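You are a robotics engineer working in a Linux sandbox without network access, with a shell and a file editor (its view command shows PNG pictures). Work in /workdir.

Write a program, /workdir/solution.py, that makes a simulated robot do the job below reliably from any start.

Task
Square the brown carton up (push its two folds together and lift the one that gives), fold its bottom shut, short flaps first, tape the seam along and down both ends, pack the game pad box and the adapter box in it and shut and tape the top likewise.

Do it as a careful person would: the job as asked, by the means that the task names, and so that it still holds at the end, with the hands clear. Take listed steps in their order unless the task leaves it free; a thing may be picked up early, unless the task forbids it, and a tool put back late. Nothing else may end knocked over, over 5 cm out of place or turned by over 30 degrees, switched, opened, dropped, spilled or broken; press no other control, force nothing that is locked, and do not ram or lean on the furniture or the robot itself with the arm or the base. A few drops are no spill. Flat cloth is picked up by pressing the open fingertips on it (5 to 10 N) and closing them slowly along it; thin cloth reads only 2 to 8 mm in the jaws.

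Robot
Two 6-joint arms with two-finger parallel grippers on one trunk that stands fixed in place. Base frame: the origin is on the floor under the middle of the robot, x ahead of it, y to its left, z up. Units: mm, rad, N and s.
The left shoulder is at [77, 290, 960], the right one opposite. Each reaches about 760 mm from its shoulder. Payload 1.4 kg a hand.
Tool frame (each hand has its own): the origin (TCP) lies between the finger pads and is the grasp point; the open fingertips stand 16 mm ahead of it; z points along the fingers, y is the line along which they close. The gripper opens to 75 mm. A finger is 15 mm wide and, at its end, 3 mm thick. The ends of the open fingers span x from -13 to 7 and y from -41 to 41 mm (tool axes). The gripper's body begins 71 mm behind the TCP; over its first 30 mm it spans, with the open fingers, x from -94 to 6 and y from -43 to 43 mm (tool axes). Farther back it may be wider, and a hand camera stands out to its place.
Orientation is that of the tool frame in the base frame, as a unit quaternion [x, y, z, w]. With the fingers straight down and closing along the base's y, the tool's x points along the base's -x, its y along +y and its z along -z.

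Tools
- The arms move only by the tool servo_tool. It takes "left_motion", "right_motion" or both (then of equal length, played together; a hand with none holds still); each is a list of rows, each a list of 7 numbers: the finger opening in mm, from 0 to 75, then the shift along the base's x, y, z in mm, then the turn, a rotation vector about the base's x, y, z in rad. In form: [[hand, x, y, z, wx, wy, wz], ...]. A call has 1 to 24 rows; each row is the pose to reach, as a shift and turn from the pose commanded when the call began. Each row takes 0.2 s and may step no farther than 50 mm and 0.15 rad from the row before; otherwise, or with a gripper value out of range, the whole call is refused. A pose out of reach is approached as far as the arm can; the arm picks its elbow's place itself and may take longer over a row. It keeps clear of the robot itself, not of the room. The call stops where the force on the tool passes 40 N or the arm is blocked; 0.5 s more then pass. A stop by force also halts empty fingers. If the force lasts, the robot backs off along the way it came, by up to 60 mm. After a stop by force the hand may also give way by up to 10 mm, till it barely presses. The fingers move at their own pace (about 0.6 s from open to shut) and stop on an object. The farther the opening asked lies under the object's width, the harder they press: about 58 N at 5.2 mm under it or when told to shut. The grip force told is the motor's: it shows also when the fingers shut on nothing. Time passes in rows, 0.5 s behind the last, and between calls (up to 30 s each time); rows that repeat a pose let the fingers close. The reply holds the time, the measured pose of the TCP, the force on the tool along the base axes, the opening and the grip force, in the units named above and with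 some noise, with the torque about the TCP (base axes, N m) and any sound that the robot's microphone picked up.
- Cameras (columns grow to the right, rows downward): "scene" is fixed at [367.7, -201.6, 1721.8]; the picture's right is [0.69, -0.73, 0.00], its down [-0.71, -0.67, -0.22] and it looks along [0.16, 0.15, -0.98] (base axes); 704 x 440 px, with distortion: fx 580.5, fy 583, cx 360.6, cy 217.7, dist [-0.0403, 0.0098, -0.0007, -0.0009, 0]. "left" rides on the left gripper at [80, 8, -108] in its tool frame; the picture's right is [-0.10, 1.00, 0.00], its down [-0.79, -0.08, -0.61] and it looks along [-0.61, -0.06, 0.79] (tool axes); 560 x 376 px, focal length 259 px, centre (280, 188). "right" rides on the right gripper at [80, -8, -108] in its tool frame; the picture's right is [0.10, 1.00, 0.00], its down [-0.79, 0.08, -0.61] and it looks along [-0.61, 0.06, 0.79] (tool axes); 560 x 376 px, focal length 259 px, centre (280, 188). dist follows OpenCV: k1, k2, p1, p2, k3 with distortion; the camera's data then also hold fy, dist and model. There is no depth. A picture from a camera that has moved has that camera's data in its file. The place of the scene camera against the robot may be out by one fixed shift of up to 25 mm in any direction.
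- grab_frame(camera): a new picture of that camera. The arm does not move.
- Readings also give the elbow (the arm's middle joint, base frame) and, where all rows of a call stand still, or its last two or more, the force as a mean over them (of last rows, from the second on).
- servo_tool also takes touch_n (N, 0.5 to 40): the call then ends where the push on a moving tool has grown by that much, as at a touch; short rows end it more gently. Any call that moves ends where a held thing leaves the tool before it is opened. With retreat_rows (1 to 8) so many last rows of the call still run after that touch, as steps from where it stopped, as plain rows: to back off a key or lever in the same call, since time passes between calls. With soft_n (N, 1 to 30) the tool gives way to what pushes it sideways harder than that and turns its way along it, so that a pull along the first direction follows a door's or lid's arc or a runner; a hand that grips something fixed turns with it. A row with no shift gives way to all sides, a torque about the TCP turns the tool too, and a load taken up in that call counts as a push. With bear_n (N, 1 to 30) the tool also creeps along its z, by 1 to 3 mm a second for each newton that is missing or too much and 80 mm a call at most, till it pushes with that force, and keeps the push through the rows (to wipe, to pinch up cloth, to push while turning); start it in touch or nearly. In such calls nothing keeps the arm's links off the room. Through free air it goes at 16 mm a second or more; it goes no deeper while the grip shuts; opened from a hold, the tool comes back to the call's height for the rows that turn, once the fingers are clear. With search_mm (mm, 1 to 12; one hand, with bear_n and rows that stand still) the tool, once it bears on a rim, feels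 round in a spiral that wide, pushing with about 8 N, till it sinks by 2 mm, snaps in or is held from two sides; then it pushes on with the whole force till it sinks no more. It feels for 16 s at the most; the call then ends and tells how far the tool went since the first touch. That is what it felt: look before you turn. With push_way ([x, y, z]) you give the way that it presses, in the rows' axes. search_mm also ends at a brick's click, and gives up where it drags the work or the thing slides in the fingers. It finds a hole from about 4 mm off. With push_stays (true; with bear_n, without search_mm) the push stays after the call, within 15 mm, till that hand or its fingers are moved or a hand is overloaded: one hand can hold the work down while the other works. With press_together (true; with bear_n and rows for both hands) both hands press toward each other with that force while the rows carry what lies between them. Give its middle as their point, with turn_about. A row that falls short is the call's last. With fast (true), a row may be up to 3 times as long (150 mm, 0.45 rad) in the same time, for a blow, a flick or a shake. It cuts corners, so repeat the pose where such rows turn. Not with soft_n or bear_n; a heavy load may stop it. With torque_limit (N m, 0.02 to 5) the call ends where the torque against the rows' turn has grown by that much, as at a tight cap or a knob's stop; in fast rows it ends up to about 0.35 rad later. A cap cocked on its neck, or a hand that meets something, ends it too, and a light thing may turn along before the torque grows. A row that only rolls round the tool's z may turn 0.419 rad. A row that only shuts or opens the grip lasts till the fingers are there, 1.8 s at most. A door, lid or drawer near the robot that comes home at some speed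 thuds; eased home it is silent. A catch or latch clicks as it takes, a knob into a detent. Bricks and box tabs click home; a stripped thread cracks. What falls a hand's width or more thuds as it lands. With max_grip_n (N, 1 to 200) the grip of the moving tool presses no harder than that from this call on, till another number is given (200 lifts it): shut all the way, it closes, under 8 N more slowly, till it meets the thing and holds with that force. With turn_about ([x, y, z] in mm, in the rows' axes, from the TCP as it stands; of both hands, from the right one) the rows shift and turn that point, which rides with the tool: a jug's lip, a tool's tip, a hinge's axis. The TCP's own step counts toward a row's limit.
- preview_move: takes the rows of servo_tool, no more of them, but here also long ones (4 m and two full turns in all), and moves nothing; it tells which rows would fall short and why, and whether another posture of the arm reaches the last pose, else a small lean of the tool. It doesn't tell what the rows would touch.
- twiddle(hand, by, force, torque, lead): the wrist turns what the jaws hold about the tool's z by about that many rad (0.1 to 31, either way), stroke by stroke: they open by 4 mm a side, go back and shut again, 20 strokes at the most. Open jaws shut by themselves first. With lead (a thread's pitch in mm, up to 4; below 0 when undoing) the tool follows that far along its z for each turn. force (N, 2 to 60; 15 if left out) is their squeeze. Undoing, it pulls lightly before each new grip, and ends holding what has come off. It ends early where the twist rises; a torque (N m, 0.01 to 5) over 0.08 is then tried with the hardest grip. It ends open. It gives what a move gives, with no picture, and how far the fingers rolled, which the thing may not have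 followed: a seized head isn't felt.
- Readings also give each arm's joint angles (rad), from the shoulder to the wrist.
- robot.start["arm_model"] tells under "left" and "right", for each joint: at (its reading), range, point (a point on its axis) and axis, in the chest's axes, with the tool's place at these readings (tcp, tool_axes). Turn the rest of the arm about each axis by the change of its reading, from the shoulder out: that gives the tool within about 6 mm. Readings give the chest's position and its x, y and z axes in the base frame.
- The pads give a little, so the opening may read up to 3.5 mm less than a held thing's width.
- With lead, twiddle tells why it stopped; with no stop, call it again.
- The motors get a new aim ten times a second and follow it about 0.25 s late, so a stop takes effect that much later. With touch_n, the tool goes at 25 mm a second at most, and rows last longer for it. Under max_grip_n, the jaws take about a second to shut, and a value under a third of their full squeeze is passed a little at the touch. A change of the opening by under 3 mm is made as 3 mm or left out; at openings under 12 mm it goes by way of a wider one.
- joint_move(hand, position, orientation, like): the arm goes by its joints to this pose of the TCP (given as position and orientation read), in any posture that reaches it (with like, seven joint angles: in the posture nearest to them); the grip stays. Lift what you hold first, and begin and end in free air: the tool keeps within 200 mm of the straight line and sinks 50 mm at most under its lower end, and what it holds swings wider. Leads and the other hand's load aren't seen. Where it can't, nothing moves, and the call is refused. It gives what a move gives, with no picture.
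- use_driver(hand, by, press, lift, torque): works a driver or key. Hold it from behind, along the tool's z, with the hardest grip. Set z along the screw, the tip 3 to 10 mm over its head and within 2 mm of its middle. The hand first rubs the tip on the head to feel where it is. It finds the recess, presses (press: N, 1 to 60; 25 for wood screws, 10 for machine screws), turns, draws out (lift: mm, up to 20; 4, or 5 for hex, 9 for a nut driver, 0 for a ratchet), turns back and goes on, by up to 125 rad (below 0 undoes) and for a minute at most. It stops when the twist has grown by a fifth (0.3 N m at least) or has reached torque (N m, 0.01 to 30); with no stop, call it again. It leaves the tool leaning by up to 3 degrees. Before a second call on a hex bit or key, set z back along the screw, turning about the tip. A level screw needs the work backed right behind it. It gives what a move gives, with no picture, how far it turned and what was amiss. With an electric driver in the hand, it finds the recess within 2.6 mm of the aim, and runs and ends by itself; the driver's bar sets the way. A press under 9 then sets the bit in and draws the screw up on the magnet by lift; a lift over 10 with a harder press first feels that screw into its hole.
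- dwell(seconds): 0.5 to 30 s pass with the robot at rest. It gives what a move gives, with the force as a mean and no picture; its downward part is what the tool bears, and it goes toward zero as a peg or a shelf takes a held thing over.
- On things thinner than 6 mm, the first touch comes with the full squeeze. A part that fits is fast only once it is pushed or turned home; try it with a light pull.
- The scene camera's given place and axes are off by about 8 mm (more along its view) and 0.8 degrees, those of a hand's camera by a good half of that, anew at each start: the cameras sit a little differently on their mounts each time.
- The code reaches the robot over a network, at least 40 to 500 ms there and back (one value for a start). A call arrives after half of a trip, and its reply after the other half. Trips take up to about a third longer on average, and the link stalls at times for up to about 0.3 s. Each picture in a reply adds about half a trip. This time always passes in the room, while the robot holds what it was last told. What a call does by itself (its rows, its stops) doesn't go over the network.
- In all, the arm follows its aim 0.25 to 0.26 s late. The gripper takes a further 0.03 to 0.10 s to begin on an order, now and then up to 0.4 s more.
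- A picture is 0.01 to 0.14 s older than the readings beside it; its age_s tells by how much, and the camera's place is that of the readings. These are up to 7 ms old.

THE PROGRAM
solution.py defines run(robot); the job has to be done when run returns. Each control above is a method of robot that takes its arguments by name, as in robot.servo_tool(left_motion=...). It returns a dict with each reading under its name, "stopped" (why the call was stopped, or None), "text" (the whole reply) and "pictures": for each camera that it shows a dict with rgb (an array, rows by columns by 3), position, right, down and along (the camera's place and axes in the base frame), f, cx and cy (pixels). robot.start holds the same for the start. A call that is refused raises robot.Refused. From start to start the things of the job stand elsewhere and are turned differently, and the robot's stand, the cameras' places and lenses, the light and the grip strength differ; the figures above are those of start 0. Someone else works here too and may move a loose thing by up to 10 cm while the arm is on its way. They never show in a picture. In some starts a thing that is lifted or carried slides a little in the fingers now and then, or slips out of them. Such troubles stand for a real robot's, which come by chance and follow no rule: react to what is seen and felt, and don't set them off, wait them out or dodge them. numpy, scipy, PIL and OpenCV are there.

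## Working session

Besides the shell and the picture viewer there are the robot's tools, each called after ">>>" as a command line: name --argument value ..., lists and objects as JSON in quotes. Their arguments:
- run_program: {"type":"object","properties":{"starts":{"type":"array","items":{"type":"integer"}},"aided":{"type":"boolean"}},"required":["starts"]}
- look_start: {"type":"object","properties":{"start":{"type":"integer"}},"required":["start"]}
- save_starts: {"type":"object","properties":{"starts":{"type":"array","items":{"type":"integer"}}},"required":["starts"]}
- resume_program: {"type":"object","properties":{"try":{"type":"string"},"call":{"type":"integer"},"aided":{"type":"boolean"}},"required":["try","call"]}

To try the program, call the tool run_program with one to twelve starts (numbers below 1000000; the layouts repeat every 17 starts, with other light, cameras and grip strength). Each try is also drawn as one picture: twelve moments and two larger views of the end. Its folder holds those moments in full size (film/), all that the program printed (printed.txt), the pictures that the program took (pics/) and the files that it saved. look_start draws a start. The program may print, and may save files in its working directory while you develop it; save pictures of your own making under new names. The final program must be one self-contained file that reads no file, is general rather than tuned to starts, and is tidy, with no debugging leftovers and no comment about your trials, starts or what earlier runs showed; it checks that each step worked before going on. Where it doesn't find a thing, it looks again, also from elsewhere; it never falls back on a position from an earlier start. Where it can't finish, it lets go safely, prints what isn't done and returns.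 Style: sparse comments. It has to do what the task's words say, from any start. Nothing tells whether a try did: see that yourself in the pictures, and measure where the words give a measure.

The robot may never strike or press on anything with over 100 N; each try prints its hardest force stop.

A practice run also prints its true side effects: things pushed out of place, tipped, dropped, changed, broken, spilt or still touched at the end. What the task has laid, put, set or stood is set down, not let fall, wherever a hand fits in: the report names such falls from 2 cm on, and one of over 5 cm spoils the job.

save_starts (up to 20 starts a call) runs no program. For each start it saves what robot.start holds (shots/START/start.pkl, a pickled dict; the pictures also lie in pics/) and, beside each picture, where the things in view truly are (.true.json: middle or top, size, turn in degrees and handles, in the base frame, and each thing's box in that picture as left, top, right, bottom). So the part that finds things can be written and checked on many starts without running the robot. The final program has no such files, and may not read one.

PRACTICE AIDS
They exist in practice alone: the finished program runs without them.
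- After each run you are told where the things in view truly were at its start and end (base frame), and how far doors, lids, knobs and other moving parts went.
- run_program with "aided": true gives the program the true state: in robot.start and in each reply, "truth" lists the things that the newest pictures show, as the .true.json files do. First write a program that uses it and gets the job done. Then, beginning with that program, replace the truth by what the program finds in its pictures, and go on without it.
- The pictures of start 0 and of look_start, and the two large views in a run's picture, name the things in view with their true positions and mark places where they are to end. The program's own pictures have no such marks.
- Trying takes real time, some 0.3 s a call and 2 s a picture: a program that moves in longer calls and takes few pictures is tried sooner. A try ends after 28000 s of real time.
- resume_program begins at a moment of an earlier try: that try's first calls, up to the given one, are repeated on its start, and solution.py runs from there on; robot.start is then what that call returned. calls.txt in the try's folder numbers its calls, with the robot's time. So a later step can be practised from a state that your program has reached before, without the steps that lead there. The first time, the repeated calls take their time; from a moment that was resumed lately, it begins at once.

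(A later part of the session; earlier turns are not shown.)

```bash
cd /workdir && cat prog/3_see.py prog/4_things.py
```

```text
# ---------------------------------------------------------------- pictures

GREY, TABLE, CARD, BLUE, GREEN, TAPE, RED, UNSEEN = range(8)
TINTS = np.array([(0, -0.03), (-0.43, -0.2), (0.2, -0.35), (-0.55, 0.5), (-0.74, -0.46), (0.4, -0.8), (0.85, -0.05)],
                 np.float32)


def tints(rgb):
    """Log red and log blue over green, freed of the camera's colour cast, and the green itself."""
    logs = np.log(cv2.GaussianBlur(rgb.astype(np.float32), (0, 0), 0.7) + 4)
    tint = logs[..., [0, 2]] - logs[..., [1]]
    good = (rgb.max(2) < 245) & (rgb.max(2) > 25)
    count = np.histogram2d(*tint[good].T, 200, [[-1, 1], [-1, 1]])[0]
    count = np.log1p(cv2.GaussianBlur(count, (0, 0), 2.5))
    score = 0
    for kind, weight in ((GREY, 1), (TABLE, 1), (CARD, 0.7)):
        i, j = np.round(TINTS[kind] * 100).astype(int) + 65
        score = score + weight * count[i:i + 71, j:j + 71]
    cast = (np.array(np.unravel_index(score.argmax(), score.shape)) - 35) / 100
    return tint - cast.astype(np.float32), np.exp(logs[..., 1])


class View:
    """A picture with its camera's place: `told` as the robot gives it, `T` as it truly is."""

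    def __init__(self, camera, picture):
        self.camera = camera
        axes = np.c_[picture["right"], picture["down"], picture["along"]]
        self.told = self.T = pose(picture["position"], Rotation.from_matrix(axes).as_matrix())
        self.f = vec(picture["f"], picture.get("fy", picture["f"]))
        self.centre = vec(picture["cx"], picture["cy"]) - 0.5
        self.dist = np.array(picture.get("dist", np.zeros(5)), float)
        self.tint, self.light = tints(picture["rgb"])
        self.kind = ((self.tint[:, :, None] - TINTS) ** 2).sum(-1).argmin(-1).astype(np.uint8)

    def project(self, points, T=None):
        T = self.T if T is None else T
        p = (np.asarray(points, float) - T[:3, 3]) @ T[:3, :3]
        x, y = np.moveaxis(np.clip(p[..., :2] / np.maximum(p[..., 2:], 1), -30, 30), -1, 0)
        k1, k2, p1, p2, k3 = self.dist
        r = np.minimum(x * x + y * y, 1)
        s = 1 + r * (k1 + r * (k2 + r * k3))
        return np.stack([x * s + 2 * p1 * x * y + p2 * (r + 2 * x * x),
                         y * s + p1 * (r + 2 * y * y) + 2 * p2 * x * y], -1) * self.f + self.centre

    def kinds(self, points):
        """The kind of colour in which each point of a two-dimensional array shows."""
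        return sample(self.kind, self.project(points), UNSEEN)

    def cover(self, blocks, T=None):
        mask = np.zeros(self.kind.shape, np.uint8)
        for corners in self.project(blocks, T):
            cv2.fillConvexPoly(mask, cv2.convexHull(np.round(corners * 16).astype(np.int32)), 1, shift=4)
        return mask


def sample(image, pixels, outside=0, smooth=False):
    p = np.asarray(pixels, np.float32)
    return cv2.remap(image, p[..., 0], p[..., 1], cv2.INTER_LINEAR if smooth else cv2.INTER_NEAREST,
                     borderMode=cv2.BORDER_CONSTANT, borderValue=outside)


def between(blocks, corner, t):
    points = blocks.reshape(-1, 3)
    return points[corner[:, 0]] * (1 - t[:, None]) + points[corner[:, 1]] * t[:, None]


def outline(view, T, blocks, inside, outside, reach, spacing=5.0):
    """Pairs points on the blocks' outline with the nearest place where the inside colours meet the outside ones."""
    pixels = view.project(blocks, T)
    ends = pixels[:, EDGES].reshape(-1, 2, 2)
    count = (np.minimum(np.linalg.norm(ends[:, 1] - ends[:, 0], axis=1), 1500) // spacing).astype(int)
    edge = np.repeat(np.arange(len(ends)), count)
    if not len(edge):
        return None
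    t = np.concatenate([(np.arange(n) + 0.5) / n for n in count if n])
    corner = (edge // len(EDGES) * 8)[:, None] + EDGES[edge % len(EDGES)]
    p = view.project(between(blocks, corner, t), T)
    normal = (ends[edge, 1] - ends[edge, 0])[:, ::-1] * (1, -1)
    normal /= np.linalg.norm(normal, axis=1, keepdims=True)
    normal *= np.sign(((p - pixels.mean(1)[edge // len(EDGES)]) * normal).sum(1) + 1e-6)[:, None]
    free = sample(view.cover(blocks, T), p[:, None] + vec(1.3, 4, 8)[:, None] * normal[:, None], 1).max(1) == 0
    if not free.any():
        return None
    corner, t, p, normal = corner[free], t[free], p[free], normal[free]
    steps = np.arange(-reach - 4, reach + 4.1, 0.5)
    line = p[:, None] + steps[:, None] * normal[:, None]
    kind, tint = sample(view.kind, line, UNSEEN), sample(view.tint, line, smooth=True)
    n = len(steps) - 17
    inner, outer = np.isin(kind, inside), np.isin(kind, outside)
    light = sample(view.light, line, 1, smooth=True)[..., None]
    colour = light * np.exp(tint)
    way = tint[:, 14:14 + n] - tint[:, 3:3 + n]
    middle = np.log((colour[:, 14:14 + n] + colour[:, 3:3 + n]) / (light[:, 14:14 + n] + light[:, 3:3 + n]))
    before, after = (((tint[:, k:k + n] - middle) * way).sum(-1) for k in (8, 9))
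    hit = (before < 0) & (after >= 0) & inner[:, 3:3 + n] & outer[:, 14:14 + n]
    found = hit.any(1)
    i = np.where(hit, abs(steps[8:8 + n]), 1e9).argmin(1)[found]
    a, b = before[found, i], after[found, i]
    seen = p[found] + (steps[i + 8] + 0.5 * a / (a - b))[:, None] * normal[found]
    return corner[found], t[found], normal[found], seen


def fit(model, guess, spread, reaches=(14, 7, 3, 2)):
    """Fits the numbers that model() turns into (view, camera pose, blocks, inside, outside) items. Returns them,
    their uncertainty and each item's count of matching outline points."""
    guess, spread = np.array(guess, float), np.array(spread, float)
    u = np.zeros(len(guess))
    for reach in reaches:
        pairs = [outline(*item, reach) for item in model(guess + u * spread)]

        def misses(u):
            return [((view.project(between(blocks, *pair[:2]), T) - pair[3]) * pair[2]).sum(1) if pair else np.zeros(0)
                    for (view, T, blocks, _, _), pair in zip(model(guess + u * spread), pairs)]

        for _ in range(2):
            r = np.concatenate(misses(u))
            J = np.array([np.concatenate(misses(u + d)) - r for d in 1e-3 * np.eye(len(u))]).T / 1e-3
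            weight = 0.2 / (1 + (r / max(0.25 * reach, 0.8)) ** 2)
            H = J.T * weight @ J + np.eye(len(u))
            u = u - np.linalg.solve(H, J.T @ (weight * r) + u)
    unsure = np.sqrt(np.diag(np.linalg.inv(H))) * spread
    return guess + u * spread, unsure, np.array([(abs(r) < 1.6).sum() for r in misses(u)])


def search(views, marks, guess, reach, steps):
    """The (x, y, yaw) on a grid round the guess at which the marks show their colours best, and how well."""
    xs, ys, yaws = (g + np.arange(-(r // s), r // s + 1) * s for g, r, s in zip(guess, reach, steps))
    spots, each = np.array([(x, y, 0) for x in xs for y in ys]), np.arange(len(marks))
    best = -np.inf, None, None
    for yaw in yaws:
        points = spots[:, None] + at(placed(0, 0, yaw), marks[:, :3])
        worth = np.array([marks[each, 3 + view.kinds(points)].mean(1) for view in views])
        away = np.linalg.norm((np.c_[spots[:, :2], [yaw] * len(spots)] - guess) / np.maximum(reach, 1), axis=1)
        score = worth.mean(0) - 0.02 * away
        k = score.argmax()
        best = max(best, (score[k], worth[:, k].max(), (*spots[k, :2], yaw)))
    return np.array(best[2]), best[1]


def marks_on(blocks, count, *colours):
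    """Points on the blocks, each with what it is worth to see it in each kind of colour."""
    chosen = np.array(blocks)[np.arange(count) % len(blocks)]
    share = 0.5 + 0.47 * np.sin(np.random.default_rng(0).uniform(-1.6, 1.6, (count, 1, 3)))
    worth = np.full(8, -0.4)
    worth[[TABLE, GREY, UNSEEN]] = -1, 0, 0
    worth[list(colours)] = 1
    return np.c_[chosen[:, 0] + (share @ (chosen[:, [4, 2, 1]] - chosen[:, :1]))[:, 0], np.tile(worth, (count, 1))]


class TableMap:
    """Where the table's top has been seen, in cells of 4 mm."""
    XS, YS = np.arange(60, 1100, 4.0), np.arange(-860, 640, 4.0)

    def __init__(self, views):
        cells = np.stack(np.meshgrid(self.XS, self.YS, TABLE_Z), -1)[:, :, 0]
        self.bare = sum((view.kinds(cells) == TABLE).astype(int) for view in views) >= 2
        xs, ys = self.XS[self.bare.sum(0) > 60], self.YS[self.bare.sum(1) > 45]
        require(len(xs) and len(ys), "the table is not to be seen")
        self.near, self.right, self.left = xs[0], ys[0], ys[-1]

    def kinds(self, points):
        return sample(np.where(self.bare, TABLE, GREY).astype(np.uint8), (points[..., :2] - (self.XS[0], self.YS[0])) / 4)


# ---------------------------------------------------------------- things

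def disc(x, y, radius, low, high, count=10):
    half = radius * math.tan(math.pi / 2 / count)
    return np.array([at(placed(x, y, 180 * k / count, 0), span((-radius, -half, low), (radius, half, high)))
                     for k in range(count)])


class Thing:
    """Stands at `place` (x, y, yaw); `shape` holds further numbers of its looks, known to within `doubt`. After a
    move whose outcome is open, `maybe` lists the states that it may be in."""
    shape = doubt = np.zeros(0)
    UNSURE, STRAY, LOST = (2, 2, 3), 0.33, (220, 220, 180)
    WEIGHT, MIDDLE = 0.0, np.zeros(3)
    grip = home = glimpse = None

    def __init__(self, name, place):
        self.name, self.place, self.on_table, self.maybe = name, vec(*place), True, []

    @property
    def T(self):
        return placed(*self.place)

    def blocks(self):
        return at(self.T, self.hull())

    def hold(self, x, pitch, side, tilt=0):
        """The tool's pose on it at x; side 1 has the camera toward -x, and the fingers point toward +x and down."""
        R = aim((cos(pitch), 0, -sin(pitch)), -side * vec(sin(pitch), 0, cos(pitch)))
        return pose((x, *self.core), spin(X, tilt) @ R)

    def moved(self, place):
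        return np.linalg.norm(np.r_[(self.place - place)[:2], 2 * wrap(self.place[2] - place[2])])

    def taken(self, grip):
        self.on_table, self.grip = False, grip
        self.home = self.place if self.home is None else self.home

    def fell(self, x, y):
        self.on_table, self.place, self.maybe = True, vec(x, y, self.place[2]), [{}]

    def colours(self, views):
        """The share of its marks that show their colour in the best view, and of those that show the bare table."""
        marks = self.marks(self.shape)
        points = at(self.T, marks[None, :, :3])
        worth = np.array([marks[np.arange(len(marks)), 3 + view.kinds(points)[0]] for view in views])
        return (worth > 0).mean(1).max(), (worth == -1).sum() / max((worth != 0).sum(), 1)

    def fitted(self, views, place):
        """A copy of it as it best fits the views near this place, its count of matches, its uncertainty and how well
        its colours show."""
        def model(p):
            return [(view, view.T, at(placed(*p[:3]), blocks), inside, outside)
                    for blocks, inside, outside in self.parts(p[3:]) for view in views]

        p, unsure, matches = fit(model, np.r_[place, self.shape], np.r_[12, 12, 6, self.doubt])
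        other = copy(self)
        other.place, other.shape, other.maybe = p[:3], p[3:], []
        shown, bare = other.colours(views)
        log('   locate', self.name, [v.camera for v in views], p, 'shown', shown, 'bare', bare, 'unsure', unsure[:3], matches.sum())
        return other, matches.sum() * (shown > 0.25 and bare < self.STRAY), unsure[:3], shown - bare

    def searched(self, views, reach):
        place, _ = search(views, self.marks(self.shape), self.place, reach, (10, 10, 6))
        return self.fitted(views, search(views, self.marks(self.shape), place, (8, 8, 6), (4, 4, 2))[0])

    def merit(self, views, matches, shown):
        return (matches + 5) * shown

    def guesses(self, views, reach):
        """Fits at its last place and round it, or the best fit of any state that it may be in; the first is expected."""
        fits = []
        for changes in self.maybe:
            state = copy(self)
            vars(state).update(changes)
            for found in (state.fitted(views, state.place), state.searched(views, self.LOST)):
                fits.append((found[0].merit(views, found[1], found[3]) * (1.2 if changes is self.maybe[0] else 1), found))
        if fits:
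            yield max(fits, key=lambda f: f[0])[1]
        else:
            yield self.fitted(views, self.place)
            yield self.searched(views, reach)

    def locate(self, views, reach=(130, 130, 30), known=False):
        """Looks for it at its last place, then round it; a poor view does to confirm a known place."""
        for other, matches, unsure, shown in self.guesses(views, reach):
            self.glimpse = other.place if matches >= 20 or shown > 0.45 else None
            if matches >= 20 and (unsure < self.UNSURE).all() and (shown > 0.45 or not self.maybe):
                vars(self).update(vars(other))
                return True
            if matches >= 20 and known and (unsure < (8, 8, 3)).all() and self.moved(other.place) < 7:
                return True
        return False


class Box(Thing):
    LOST, SQUEEZE, HAND, SPOTS = (260, 260, 90), 15, "left", (0, -25, 25)
    label_up = True

    def __init__(self, name, place, size, colour):
        super().__init__(name, place)
        self.size, self.colour = vec(*size), colour

    @property
    def width(self):
        return self.size[1]

    @property
    def core(self):
        return 0, self.size[2] - 4

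    def grips(self):
        shift = 14 + self.size[0] / 11
        return [self.hold(-side * shift, 90 - side * lean, side) for lean in (0, 6) for side in (1, -1)]

    def fell(self, x, y):
        super().fell(x, y)
        flat = np.sort(self.size)[::-1]
        self.maybe = [{"size": size, "label_up": up} for size, up in ((flat, True), (flat, False), (flat[[0, 2, 1]], False))]

    def top(self, low, high):
        return span((*low, 1), (*high, 1.005)) * self.size

    def hull(self):
        return span((-0.5, -0.5, 0), (0.5, 0.5, 1))[None] * self.size

    def balls(self):
        return np.array([(k * (self.size[0] / 2 - 28), 0, 24, 36) for k in (-1, 0, 1)])

    def parts(self, shape):
        if not self.label_up:
            return [(self.hull(), [self.colour, GREY], [TABLE, CARD])]
        return [(self.hull(), [self.colour], [TABLE, CARD]),
                (self.top((-0.4, -0.41), (0.4, 0.41))[None], [GREY], [self.colour, TABLE])]

    def marks(self, shape):
        ends = [self.top((0.42 * s, -0.5), (0.49 * s, 0.5)) for s in (-1, 1)]
        middle = marks_on([self.top((-0.37, -0.36), (0.37, 0.36))], 20, GREY if self.label_up else self.colour)
        return np.vstack([marks_on(ends, 30, self.colour), middle])


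class Gun(Thing):
    """The tape gun on its side: x runs from the handle to the head, and the roller lays tape toward -y. Upside down
    it is its own mirror image, with its side plate on top."""
    ROLLER, MIDDLE, WEIGHT, SQUEEZE = vec(140, -50.5, 29), vec(8, -8, 29), 4.6, 200
    LOST, HAND, SPOTS = (260, 260, 180), "right", (-90, -110, -130)
    HANDLE = span((-152, -29.5, 15), (-26, -6.5, 43))[None]
    width, upside_down = 23, False

    @property
    def core(self):
        return self.as_it_lies(vec(0, -18, 23))[1:]

    def as_it_lies(self, points):
        return points * (1, -1, 1) if self.upside_down else points

    def grips(self):
        return [self.hold(-64 - 6 * side - 20 * self.upside_down, pitch, side)
                for pitch in (90, 80, 70, 60, 105) for side in (1, -1)]

    def fell(self, x, y):
        super().fell(x, y)
        self.maybe = [{"upside_down": False}, {"upside_down": True}]

    def hull(self):
        return self.as_it_lies(np.concatenate([[span((-153, -30, 0), (0, -6, 46)), span((70, -63, 0), (153, -10, 56))],
                                               disc(36.5, 8.5, 54, 0, 58, 4)]))

    def balls(self):
        balls = np.array([(-135, -18, 29, 22), (-95, -18, 29, 22), (36.5, 8.5, 29, 58), (100, -30, 29, 36),
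                          (135, -45, 14, 21), (135, -45, 44, 21)])
        return np.c_[self.as_it_lies(balls[:, :3]), balls[:, 3]]

    def parts(self, shape):
        parts = [(self.HANDLE, [RED], [TABLE]), (disc(36.5, 8.5, 53.5, 5, 53), [TAPE, CARD], [TABLE]),
                 (disc(36.5, 8.5, 36, 52.8, 53), [RED], [TAPE, CARD]), (disc(139, -51, 11.5, 5, 53, 4), [GREY], [TABLE])]
        return [(self.as_it_lies(blocks), *colours) for blocks, *colours in parts]

    def marks(self, shape):
        ring = [at(placed(36.5, 8.5, yaw, 0), span((39, -6, 52), (51, 6, 53))) for yaw in range(0, 360, 20)]
        if self.upside_down:
            marks = [([span((-152, -29.5, 15), (-55, -6.5, 43))], 28, RED), (ring[1:9], 24, TAPE),
                     ([span((-35, -28, 53), (100, -10, 54))], 10)]
        else:
            marks = [(self.HANDLE, 24, RED), (disc(36.5, 8.5, 32, 52, 53), 20, RED), (ring, 18, TAPE)]
        return np.vstack([marks_on(self.as_it_lies(np.array(blocks)), *more) for blocks, *more in marks])


class Leaflet(Thing):
    """The standing card behind the work, about the middle of its front edge."""

    def hull(self):
        return np.array([block(vec(0, -210, 0), vec(96, 0, 265), 420 * Y, vec(150, 0, -54))])

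    def marks(self):
        before = [span((-20, -205, 0), (-2, 205, 0))] + [span((0, 213 * s, 0), (25, 235 * s, 0)) for s in (-1, 1)]
        return np.vstack([marks_on(before[:1] * 3 + before, 60, TABLE),
                          marks_on([span((2, -205, 0), (20, 205, 0)), span((2, -205, 0), (150, 205, 0))], 60, GREY)])


def carton_panels(square=90.0, up=(0, 0, 0, 0), down=0):
    """Walls and flaps about the tube's middle; the upper flaps' angles in the order -x, -y, +x, +y."""
    c, s = 80 * cos(square), 80 * sin(square)
    folds = [vec(-s, 110 + c, 0), vec(-s, c - 110, 0), vec(s, -110 - c, 0), vec(s, 110 - c, 0)]
    panels = []
    for k in range(4):
        a, b, half = folds[k], folds[(k + 1) % 4], (51, 47)[k % 2]
        e = unit(b - a)
        n, over = vec(e[1], -e[0], 0), 3 * (k % 2) * e
        panels.append(block(a - over - half * Z, b - a + 2 * over, 3 * n, 2 * half * Z))
        for end, angle in ((Z, up[k]), (-Z, down)):
            face = n * cos(angle) + end * sin(angle)
            panels.append(block(a + 3 * e + 1.5 * (n - face) + half * end, b - a - 6 * e, 3 * face,
                                80 * (end * cos(angle) - n * sin(angle))))
    return np.array(panels)


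LYING, ON_LEGS, UPRIGHT = range(3)
NEAR, RIGHT, FAR, LEFT = 1, 2, 3, 4


class Carton(Thing):
    """Its shape is the angle of its walls and those of the four upper flaps. Lying, it is placed by the middle of
    the wall that it lies on, and the tube runs along x; standing, its seam runs along y."""
    UNSURE, STRAY, LOST = (3.5, 4.5, 2), 0.1, (180, 180, 48)
    taped = False

    def __init__(self, place):
        super().__init__("carton", place)
        self.stance, self.shape, self.doubt = LYING, vec(2, 0, 0, 0, 0), vec(0.1, 0.1, 0.1, 0.1, 0.1)

    def panels(self, shape):
        if self.stance == LYING:
            return at(pose((0, -80 * cos(shape[0]), 3 + 80 * sin(shape[0])), np.c_[Z, Y, -X]), carton_panels(shape[0]))
        return carton_panels(shape[0], shape[1:], 90 * (self.stance == UPRIGHT)) + (self.height - 47) * Z

    @property
    def height(self):
        return 99.5 if self.stance == UPRIGHT else 178.0

    @property
    def mouth(self):
        """The middle of the mouth, level with the creases of the short flaps."""
        return placed(*self.place, TABLE_Z + self.height)

    def hull(self):
        return self.panels(self.shape)

    def parts(self, shape):
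        return [(self.panels(shape), [CARD, TAPE], [TABLE])]

    def marks(self, shape):
        return marks_on(self.panels(shape), 200, CARD, TAPE)

    def merit(self, views, matches, shown):
        """The more card and the less table its outline takes in, the better."""
        counts = sum(np.bincount(view.kind[view.cover(self.blocks()) > 0], minlength=8) for view in views)
        return matches * (counts[CARD] + counts[TAPE] - 3 * counts[TABLE])
```

```bash
cd /workdir && cat prog/5_job.py
```

```text
# ---------------------------------------------------------------- the workplace

PARK = {"left": tip_at(vec(230, 290, 990), pointing(0, 85)), "right": tip_at(vec(200, -400, 990), pointing(-20, 85))}
SCENE_SPREAD = np.r_[16, 16, 22, np.radians([0.8, 0.8, 0.8])]
CAMERA = {h: vec(80, 8 * SIDE[h], -108) for h in HANDS}
CLEAR_SIGHT = unit((-0.3, 0, 0.95))


class Job:
    """The robot, what it knows of the things on the table, and its ways of finding them."""

    def __init__(self, robot):
        self.robot, self.arms, self.scene_errors = robot, Arms(robot), np.zeros(6)
        self.left, self.right = self.arms.left, self.arms.right
        self.carton, self.gun = Carton((420, -80, 0)), Gun("tape gun", (430, -490, 0))
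        self.boxes = [Box("game pad box", (440, 170, 0), (135, 56, 40), BLUE),
                      Box("adapter box", (440, 230, 0), (90, 55, 50), GREEN)]
        self.edge = None
        self.room = np.array([span((0, -900, 0), (900, 900, 810)), span((0, 385, 0), (900, 900, 2000)),
                              span((520, -500, 0), (900, 250, 1020))])

    def blocks(self, *but):
        things = [thing for thing in (self.carton, self.gun, *self.boxes) if thing.on_table and thing not in but]
        return np.concatenate([self.room] + [thing.blocks() for thing in things])

    def travel(self, grip=None, **goals):
        self.arms.travel(self.blocks(), grip, **goals)

    def look(self, camera):
        view = View(camera, self.arms.take(self.robot.grab_frame(camera=camera))["pictures"][camera])
        if camera in HANDS:
            view.posture, view.mount = self.arms[camera].posture(), inv(self.arms[camera].read) @ view.told
        view.T = self.camera_pose(view)
        return view

    def camera_pose(self, view, errors=None):
        if view.camera == "scene":
            return nudged(view.told, self.scene_errors if errors is None else errors)
        arm = self.arms[view.camera]
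        errors = arm.errors if errors is None else errors
        return nudged(arm.true(view.posture, errors) @ view.mount, errors[9:])

    def viewpoints(self, hand, target, near, far, count, facing=Z, within=60, aside=0.25):
        """Free poses, as (joint angles, pose), from which the hand's camera sees the target beside the fingers."""
        arm, chance, blocks, found = self.arms[hand], self.arms.chance, self.blocks(), []
        for _ in range(max(60 * count, 3000)):
            R = pointing(chance.uniform(-140, 140), chance.uniform(20, 115)) @ rot(Z * chance.uniform(-2.2, 2.2))
            sight = R @ unit(CLEAR_SIGHT + Y * chance.uniform(-aside, aside))
            T = pose(target - sight * chance.uniform(near, far) - R @ CAMERA[hand], R)
            if sight @ facing < -cos(within) and arm.margin(T) > 0.15:
                q = joints_for(hand, T)
                if self.arms.room(hand, q, blocks, 75).min() > 25:
                    found.append((q, T))
                    if len(found) == count:
                        break
        return found

    def find(self, thing, *hands, reach=(130, 130, 30)):
        """Looks for a thing from above and, if need be, moves these hands out of the way and looks with them."""
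        if thing.locate([self.look("scene")], reach):
            return
        views = []
        for k, h in enumerate(hands * 5):
            place = thing.glimpse if k % 2 and thing.glimpse is not None else thing.place
            target = at(placed(*place), thing.hull().mean((0, 1)))
            for _, T in self.viewpoints(h, target, 300, 460, 1, within=45 if thing.maybe else 60):
                self.travel(**{h: T})
            views = views[-1:] + [self.look(h)]
            found = thing.locate(views + [self.look("scene")], reach)
            self.travel(**{h: PARK[h]})
            if found:
                return
            reach = np.maximum(reach, (200, 200, 48))
        raise Failed(f"the {thing.name} is not to be found")

    def approach(self, thing, goals, grip, cameras=("scene",)):
        """Brings the hands to the poses that goals() gives for the thing's place, anew if it is moved meanwhile."""
        first = thing.place
        for _ in range(4):
            before, poses = thing.place, goals()
            self.travel(grip, **poses)
            if not thing.locate([self.look(camera) for camera in cameras], known=True):
                self.travel(**{h: PARK[h] for h in poses})
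                self.find(thing, *poses)
            elif thing.moved(before) < 12:
                return
            require(thing is not self.carton or thing.moved(first) < 40, "the carton has been moved")
        raise Failed(f"the {thing.name} does not stay in its place")

    def confirm(self, thing, *cameras):
        """A last look before the fingers touch it."""
        _, bare = thing.colours([self.look(camera) for camera in cameras])
        log('   confirm', thing.name, bare)
        require(bare < thing.STRAY + 0.1, f"the {thing.name} has been moved")

    def lift(self, hand, thing, grip, height):
        """Takes a thing that lies under the hand."""
        arms, arm, T = self.arms, self.arms[hand], thing.T @ grip
        arms.go(step=13, **{hand: shifted(T, 24 * Z)})
        arms.settle(**{hand: shifted(T, 24 * Z)})
        self.confirm(thing, hand)
        arms.go(step=8, rest=1, **{hand: shifted(arm.aim, -24 * Z)})
        log('   lift', thing.name, arm.tip - at(T, TIP))
        require(arms.miss(**{hand: T}) < 11, f"the fingers do not get down beside the {thing.name}")
        arms.fingers(options={"max_grip_n": thing.SQUEEZE}, **{hand: 0})
        require(abs(arm.width - thing.width) < 8, f"the {thing.name} is not between the fingers")
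        thing.taken(grip)
        arm.carry(thing)
        arms.go(step=12, **{hand: shifted(T, height * Z)})
        require(abs(arm.width - thing.width) < 8, f"the {thing.name} has slipped out")

    def lay(self, hand, place):
        """Sets down what the hand holds over this place."""
        arms, thing = self.arms, self.arms[hand].held
        T = placed(*place) @ thing.grip
        arms.go(step=10, rest=1, **{hand: [shifted(T, 14 * Z), shifted(T, 2 * Z)]})
        arms[hand].carry()
        thing.on_table, thing.place = True, place
        arms.go(step=5, rest=1, **{hand: T})
        arms.fingers(options={"max_grip_n": 200}, **{hand: min(thing.width + 32, 75)})
        arms.go(**{hand: shifted(T, 75 * Z)})

    def set_aside(self, hand, place):
        self.travel(**{hand: shifted(placed(*place) @ self.arms[hand].held.grip, 60 * Z)})
        self.lay(hand, place)

    def crowding(self, thing, place, *but):
        """By how much the thing would come too near to others or to the table's edge at this place."""
        balls = thing.balls()
        middles = at(placed(*place), balls[:, :3])
        tight = 20 - (distances(middles, self.blocks(thing, *but)[1:]) - balls[:, 3]).min()
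        return 5 * max(tight, 0) + 3 * max(self.edge + 40 - middles[:, 0].min(), 0)

    def reaches(self, thing, place):
        """Whether the hand can take the thing from above at this place."""
        blocks, hand = self.blocks(thing)[1:], thing.HAND
        ways = ([shifted(placed(*place) @ grip, z * Z) for z in (0, 75)] for grip in thing.grips())
        return any(self.arms[hand].margin(*way) > 0 and self.arms.ease(hand, way, blocks, 75) > -0.08 for way in ways)

    def haul(self, thing, goal):
        """Drags a thing to this place with a leaning hand."""
        arms, hand, width, plan = self.arms, thing.HAND, min(thing.width + 34, 75), []

        def way(*hold):
            T = thing.T @ thing.hold(*hold)
            low = at(T, [TIP + s * (width / 2 + 3) * Y for s in (-1, 1)])[:, 2].min()
            T = backed(T, max(TABLE_Z + 5 - low, 0) / -T[2, 2])
            there = shifted(T, np.r_[(goal - thing.place)[:2], 3])
            return {hand: [backed(T, 75), backed(T, 30), T, there, backed(there, 75)]}

        def above():
            plan[:] = self.easiest(product(thing.SPOTS, range(45, 136, 15), (1, -1), range(-36, 37, 9)), way, thing, width=width,
                                   cost=lambda x, pitch, side, tilt: (abs(pitch - 90) + 3 * abs(tilt) + abs(x) / 3) / 1000)
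            return {hand: way(*plan)[hand][0]}

        self.approach(thing, above, {hand: width}, ("scene", hand))
        _, near, T, there, away = way(*plan)[hand]
        arms.go(step=12, **{hand: near})
        arms.settle(**{hand: near})
        arms.go(step=8, rest=1, **{hand: shifted(arms[hand].aim, (T - near)[:3, 3])})
        arms.fingers(options={"max_grip_n": 15}, **{hand: 0})
        log('   haul', thing.name, thing.place, goal, arms[hand].tip - at(T, TIP), arms[hand].width)
        require(arms[hand].width > 12, f"the {thing.name} is not between the fingers")
        thing.taken(None)
        thing.fell(*goal[:2])
        arms.go(step=8, rest=2, **{hand: there})
        arms.fingers(options={"max_grip_n": 200}, **{hand: width})
        arms.go(step=10, **{hand: away})
        self.find(thing, hand)

    def fetch(self, thing):
        """Drags a thing that has got out of an upright hand's reach back into it."""
        def cost(place):
            out = np.linalg.norm((at(placed(*place), thing.SPOTS[0] * X) - SHOULDER[thing.HAND])[:2])
            return (max(out - 440, 0) + thing.moved(place) / 4
                    + sum(self.crowding(thing, thing.place + t * (place - thing.place)) for t in (0.5, 1)))

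        for _ in range(4):
            if self.reaches(thing, thing.place):
                return
            self.haul(thing, min((thing.place + far * vec(cos(a), sin(a), 0) for far in (50, 90, 130, 170)
                                  for a in range(0, 360, 20)), key=cost))
        raise Failed(f"the {thing.name} does not come within reach")

    def easiest(self, options, ways, *but, width=60, cost=lambda *option: 0):
        """The option whose ways (lists of poses, by hand) leave the arms enough room at the least cost."""
        blocks, best = self.blocks(*but)[1:], (np.inf, None)
        for option in sorted(options, key=lambda option: cost(*option)):
            if cost(*option) >= best[0]:
                break
            ease = min(self.arms.ease(h, poses, blocks, width) for h, poses in ways(*option).items())
            best = min(best, (cost(*option) + max(0.12 - ease, 0) + 5 * max(0.03 - ease, 0), option), key=lambda b: b[0])
        log('   easiest', best[1], best[0] - cost(*best[1]))
        require(best[0] - cost(*best[1]) < 1.2, "the hands have no room for their work")
        return best[1]

    def calibrate(self):
        """Learns the errors of the arms and the cameras from many views of the flat carton. Returns the views."""
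        self.travel(**PARK)
        views, flat = [self.look("scene")], self.carton.hull()
        self.carton.place, _ = search(views, self.carton.marks(self.carton.shape), self.carton.place, (220, 200, 50), (12, 12, 5))
        for h in HANDS:
            choice = self.viewpoints(h, at(self.carton.T, (0, -80, 0)), 280, 400, 200)
            picked = choice[:1]
            while len(picked) < min(10, len(choice)):
                picked.append(max(choice, key=lambda c: min(
                    np.linalg.norm((c[0] - q) * (1.5, 1.5, 1.5, 1, 1, 0.5)) for q, _ in picked)))
            for _, T in sorted(picked, key=lambda c: c[0][5] * SIDE[h]):
                self.travel(**{h: T})
                views.append(self.look(h))
            self.travel(**{h: PARK[h]})
        views.append(self.look("scene"))
        parts = {"scene": slice(3, 9), "left": slice(9, 24), "right": slice(24, 39)}

        def model(p):
            blocks = at(placed(*p[:3]), flat)
            return [(v, self.camera_pose(v, p[parts[v.camera]]), blocks, [CARD], [TABLE]) for v in views]

        p, _, matches = fit(model, np.r_[self.carton.place, np.zeros(6), Arm.USUAL, Arm.USUAL],
                            np.r_[40, 40, 10, SCENE_SPREAD, Arm.SPREAD, Arm.SPREAD], (45, 30, 14, 7, 3, 2, 2))
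        log('calibrated', p[:3], matches)
        if min(matches[0], matches[-1]) < max(40, 0.75 * max(matches[0], matches[-1])) or (matches < 35).sum() > 5:
            return None
        self.scene_errors, self.left.errors, self.right.errors = (p[part] for part in parts.values())
        self.carton.place = p[:3]
        for view in views:
            view.T = self.camera_pose(view)
        return views

    def survey(self):
        for thing in (self.gun, *self.boxes):
            thing.on_table = False
        views = self.calibrate() or self.calibrate() or self.calibrate()
        require(views, "the flat carton is not to be found")
        table, leaflet = TableMap(views), Leaflet("leaflet", (680, -130, 0))
        leaflet.place, worth = search([table], leaflet.marks(), leaflet.place, (176, 176, 30), (8, 8, 3))
        if worth < 0.6:
            leaflet.place = vec(table.near + 380, -130, 0)
        self.edge = table.near
        room = [span((table.near, table.right, 0), (1200, table.left, TABLE_Z)),
                span((-300, table.left - 10, 0), (1200, 900, 2000)), *leaflet.blocks()]
        for thing, hand in ((self.gun, "right"), *((box, "left") for box in self.boxes)):
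            self.find(thing, hand, reach=(200, 170, 42))
            thing.on_table = True
        self.room = np.array(room)
        log('room', table.near, table.left, table.right, leaflet.place, worth)
```

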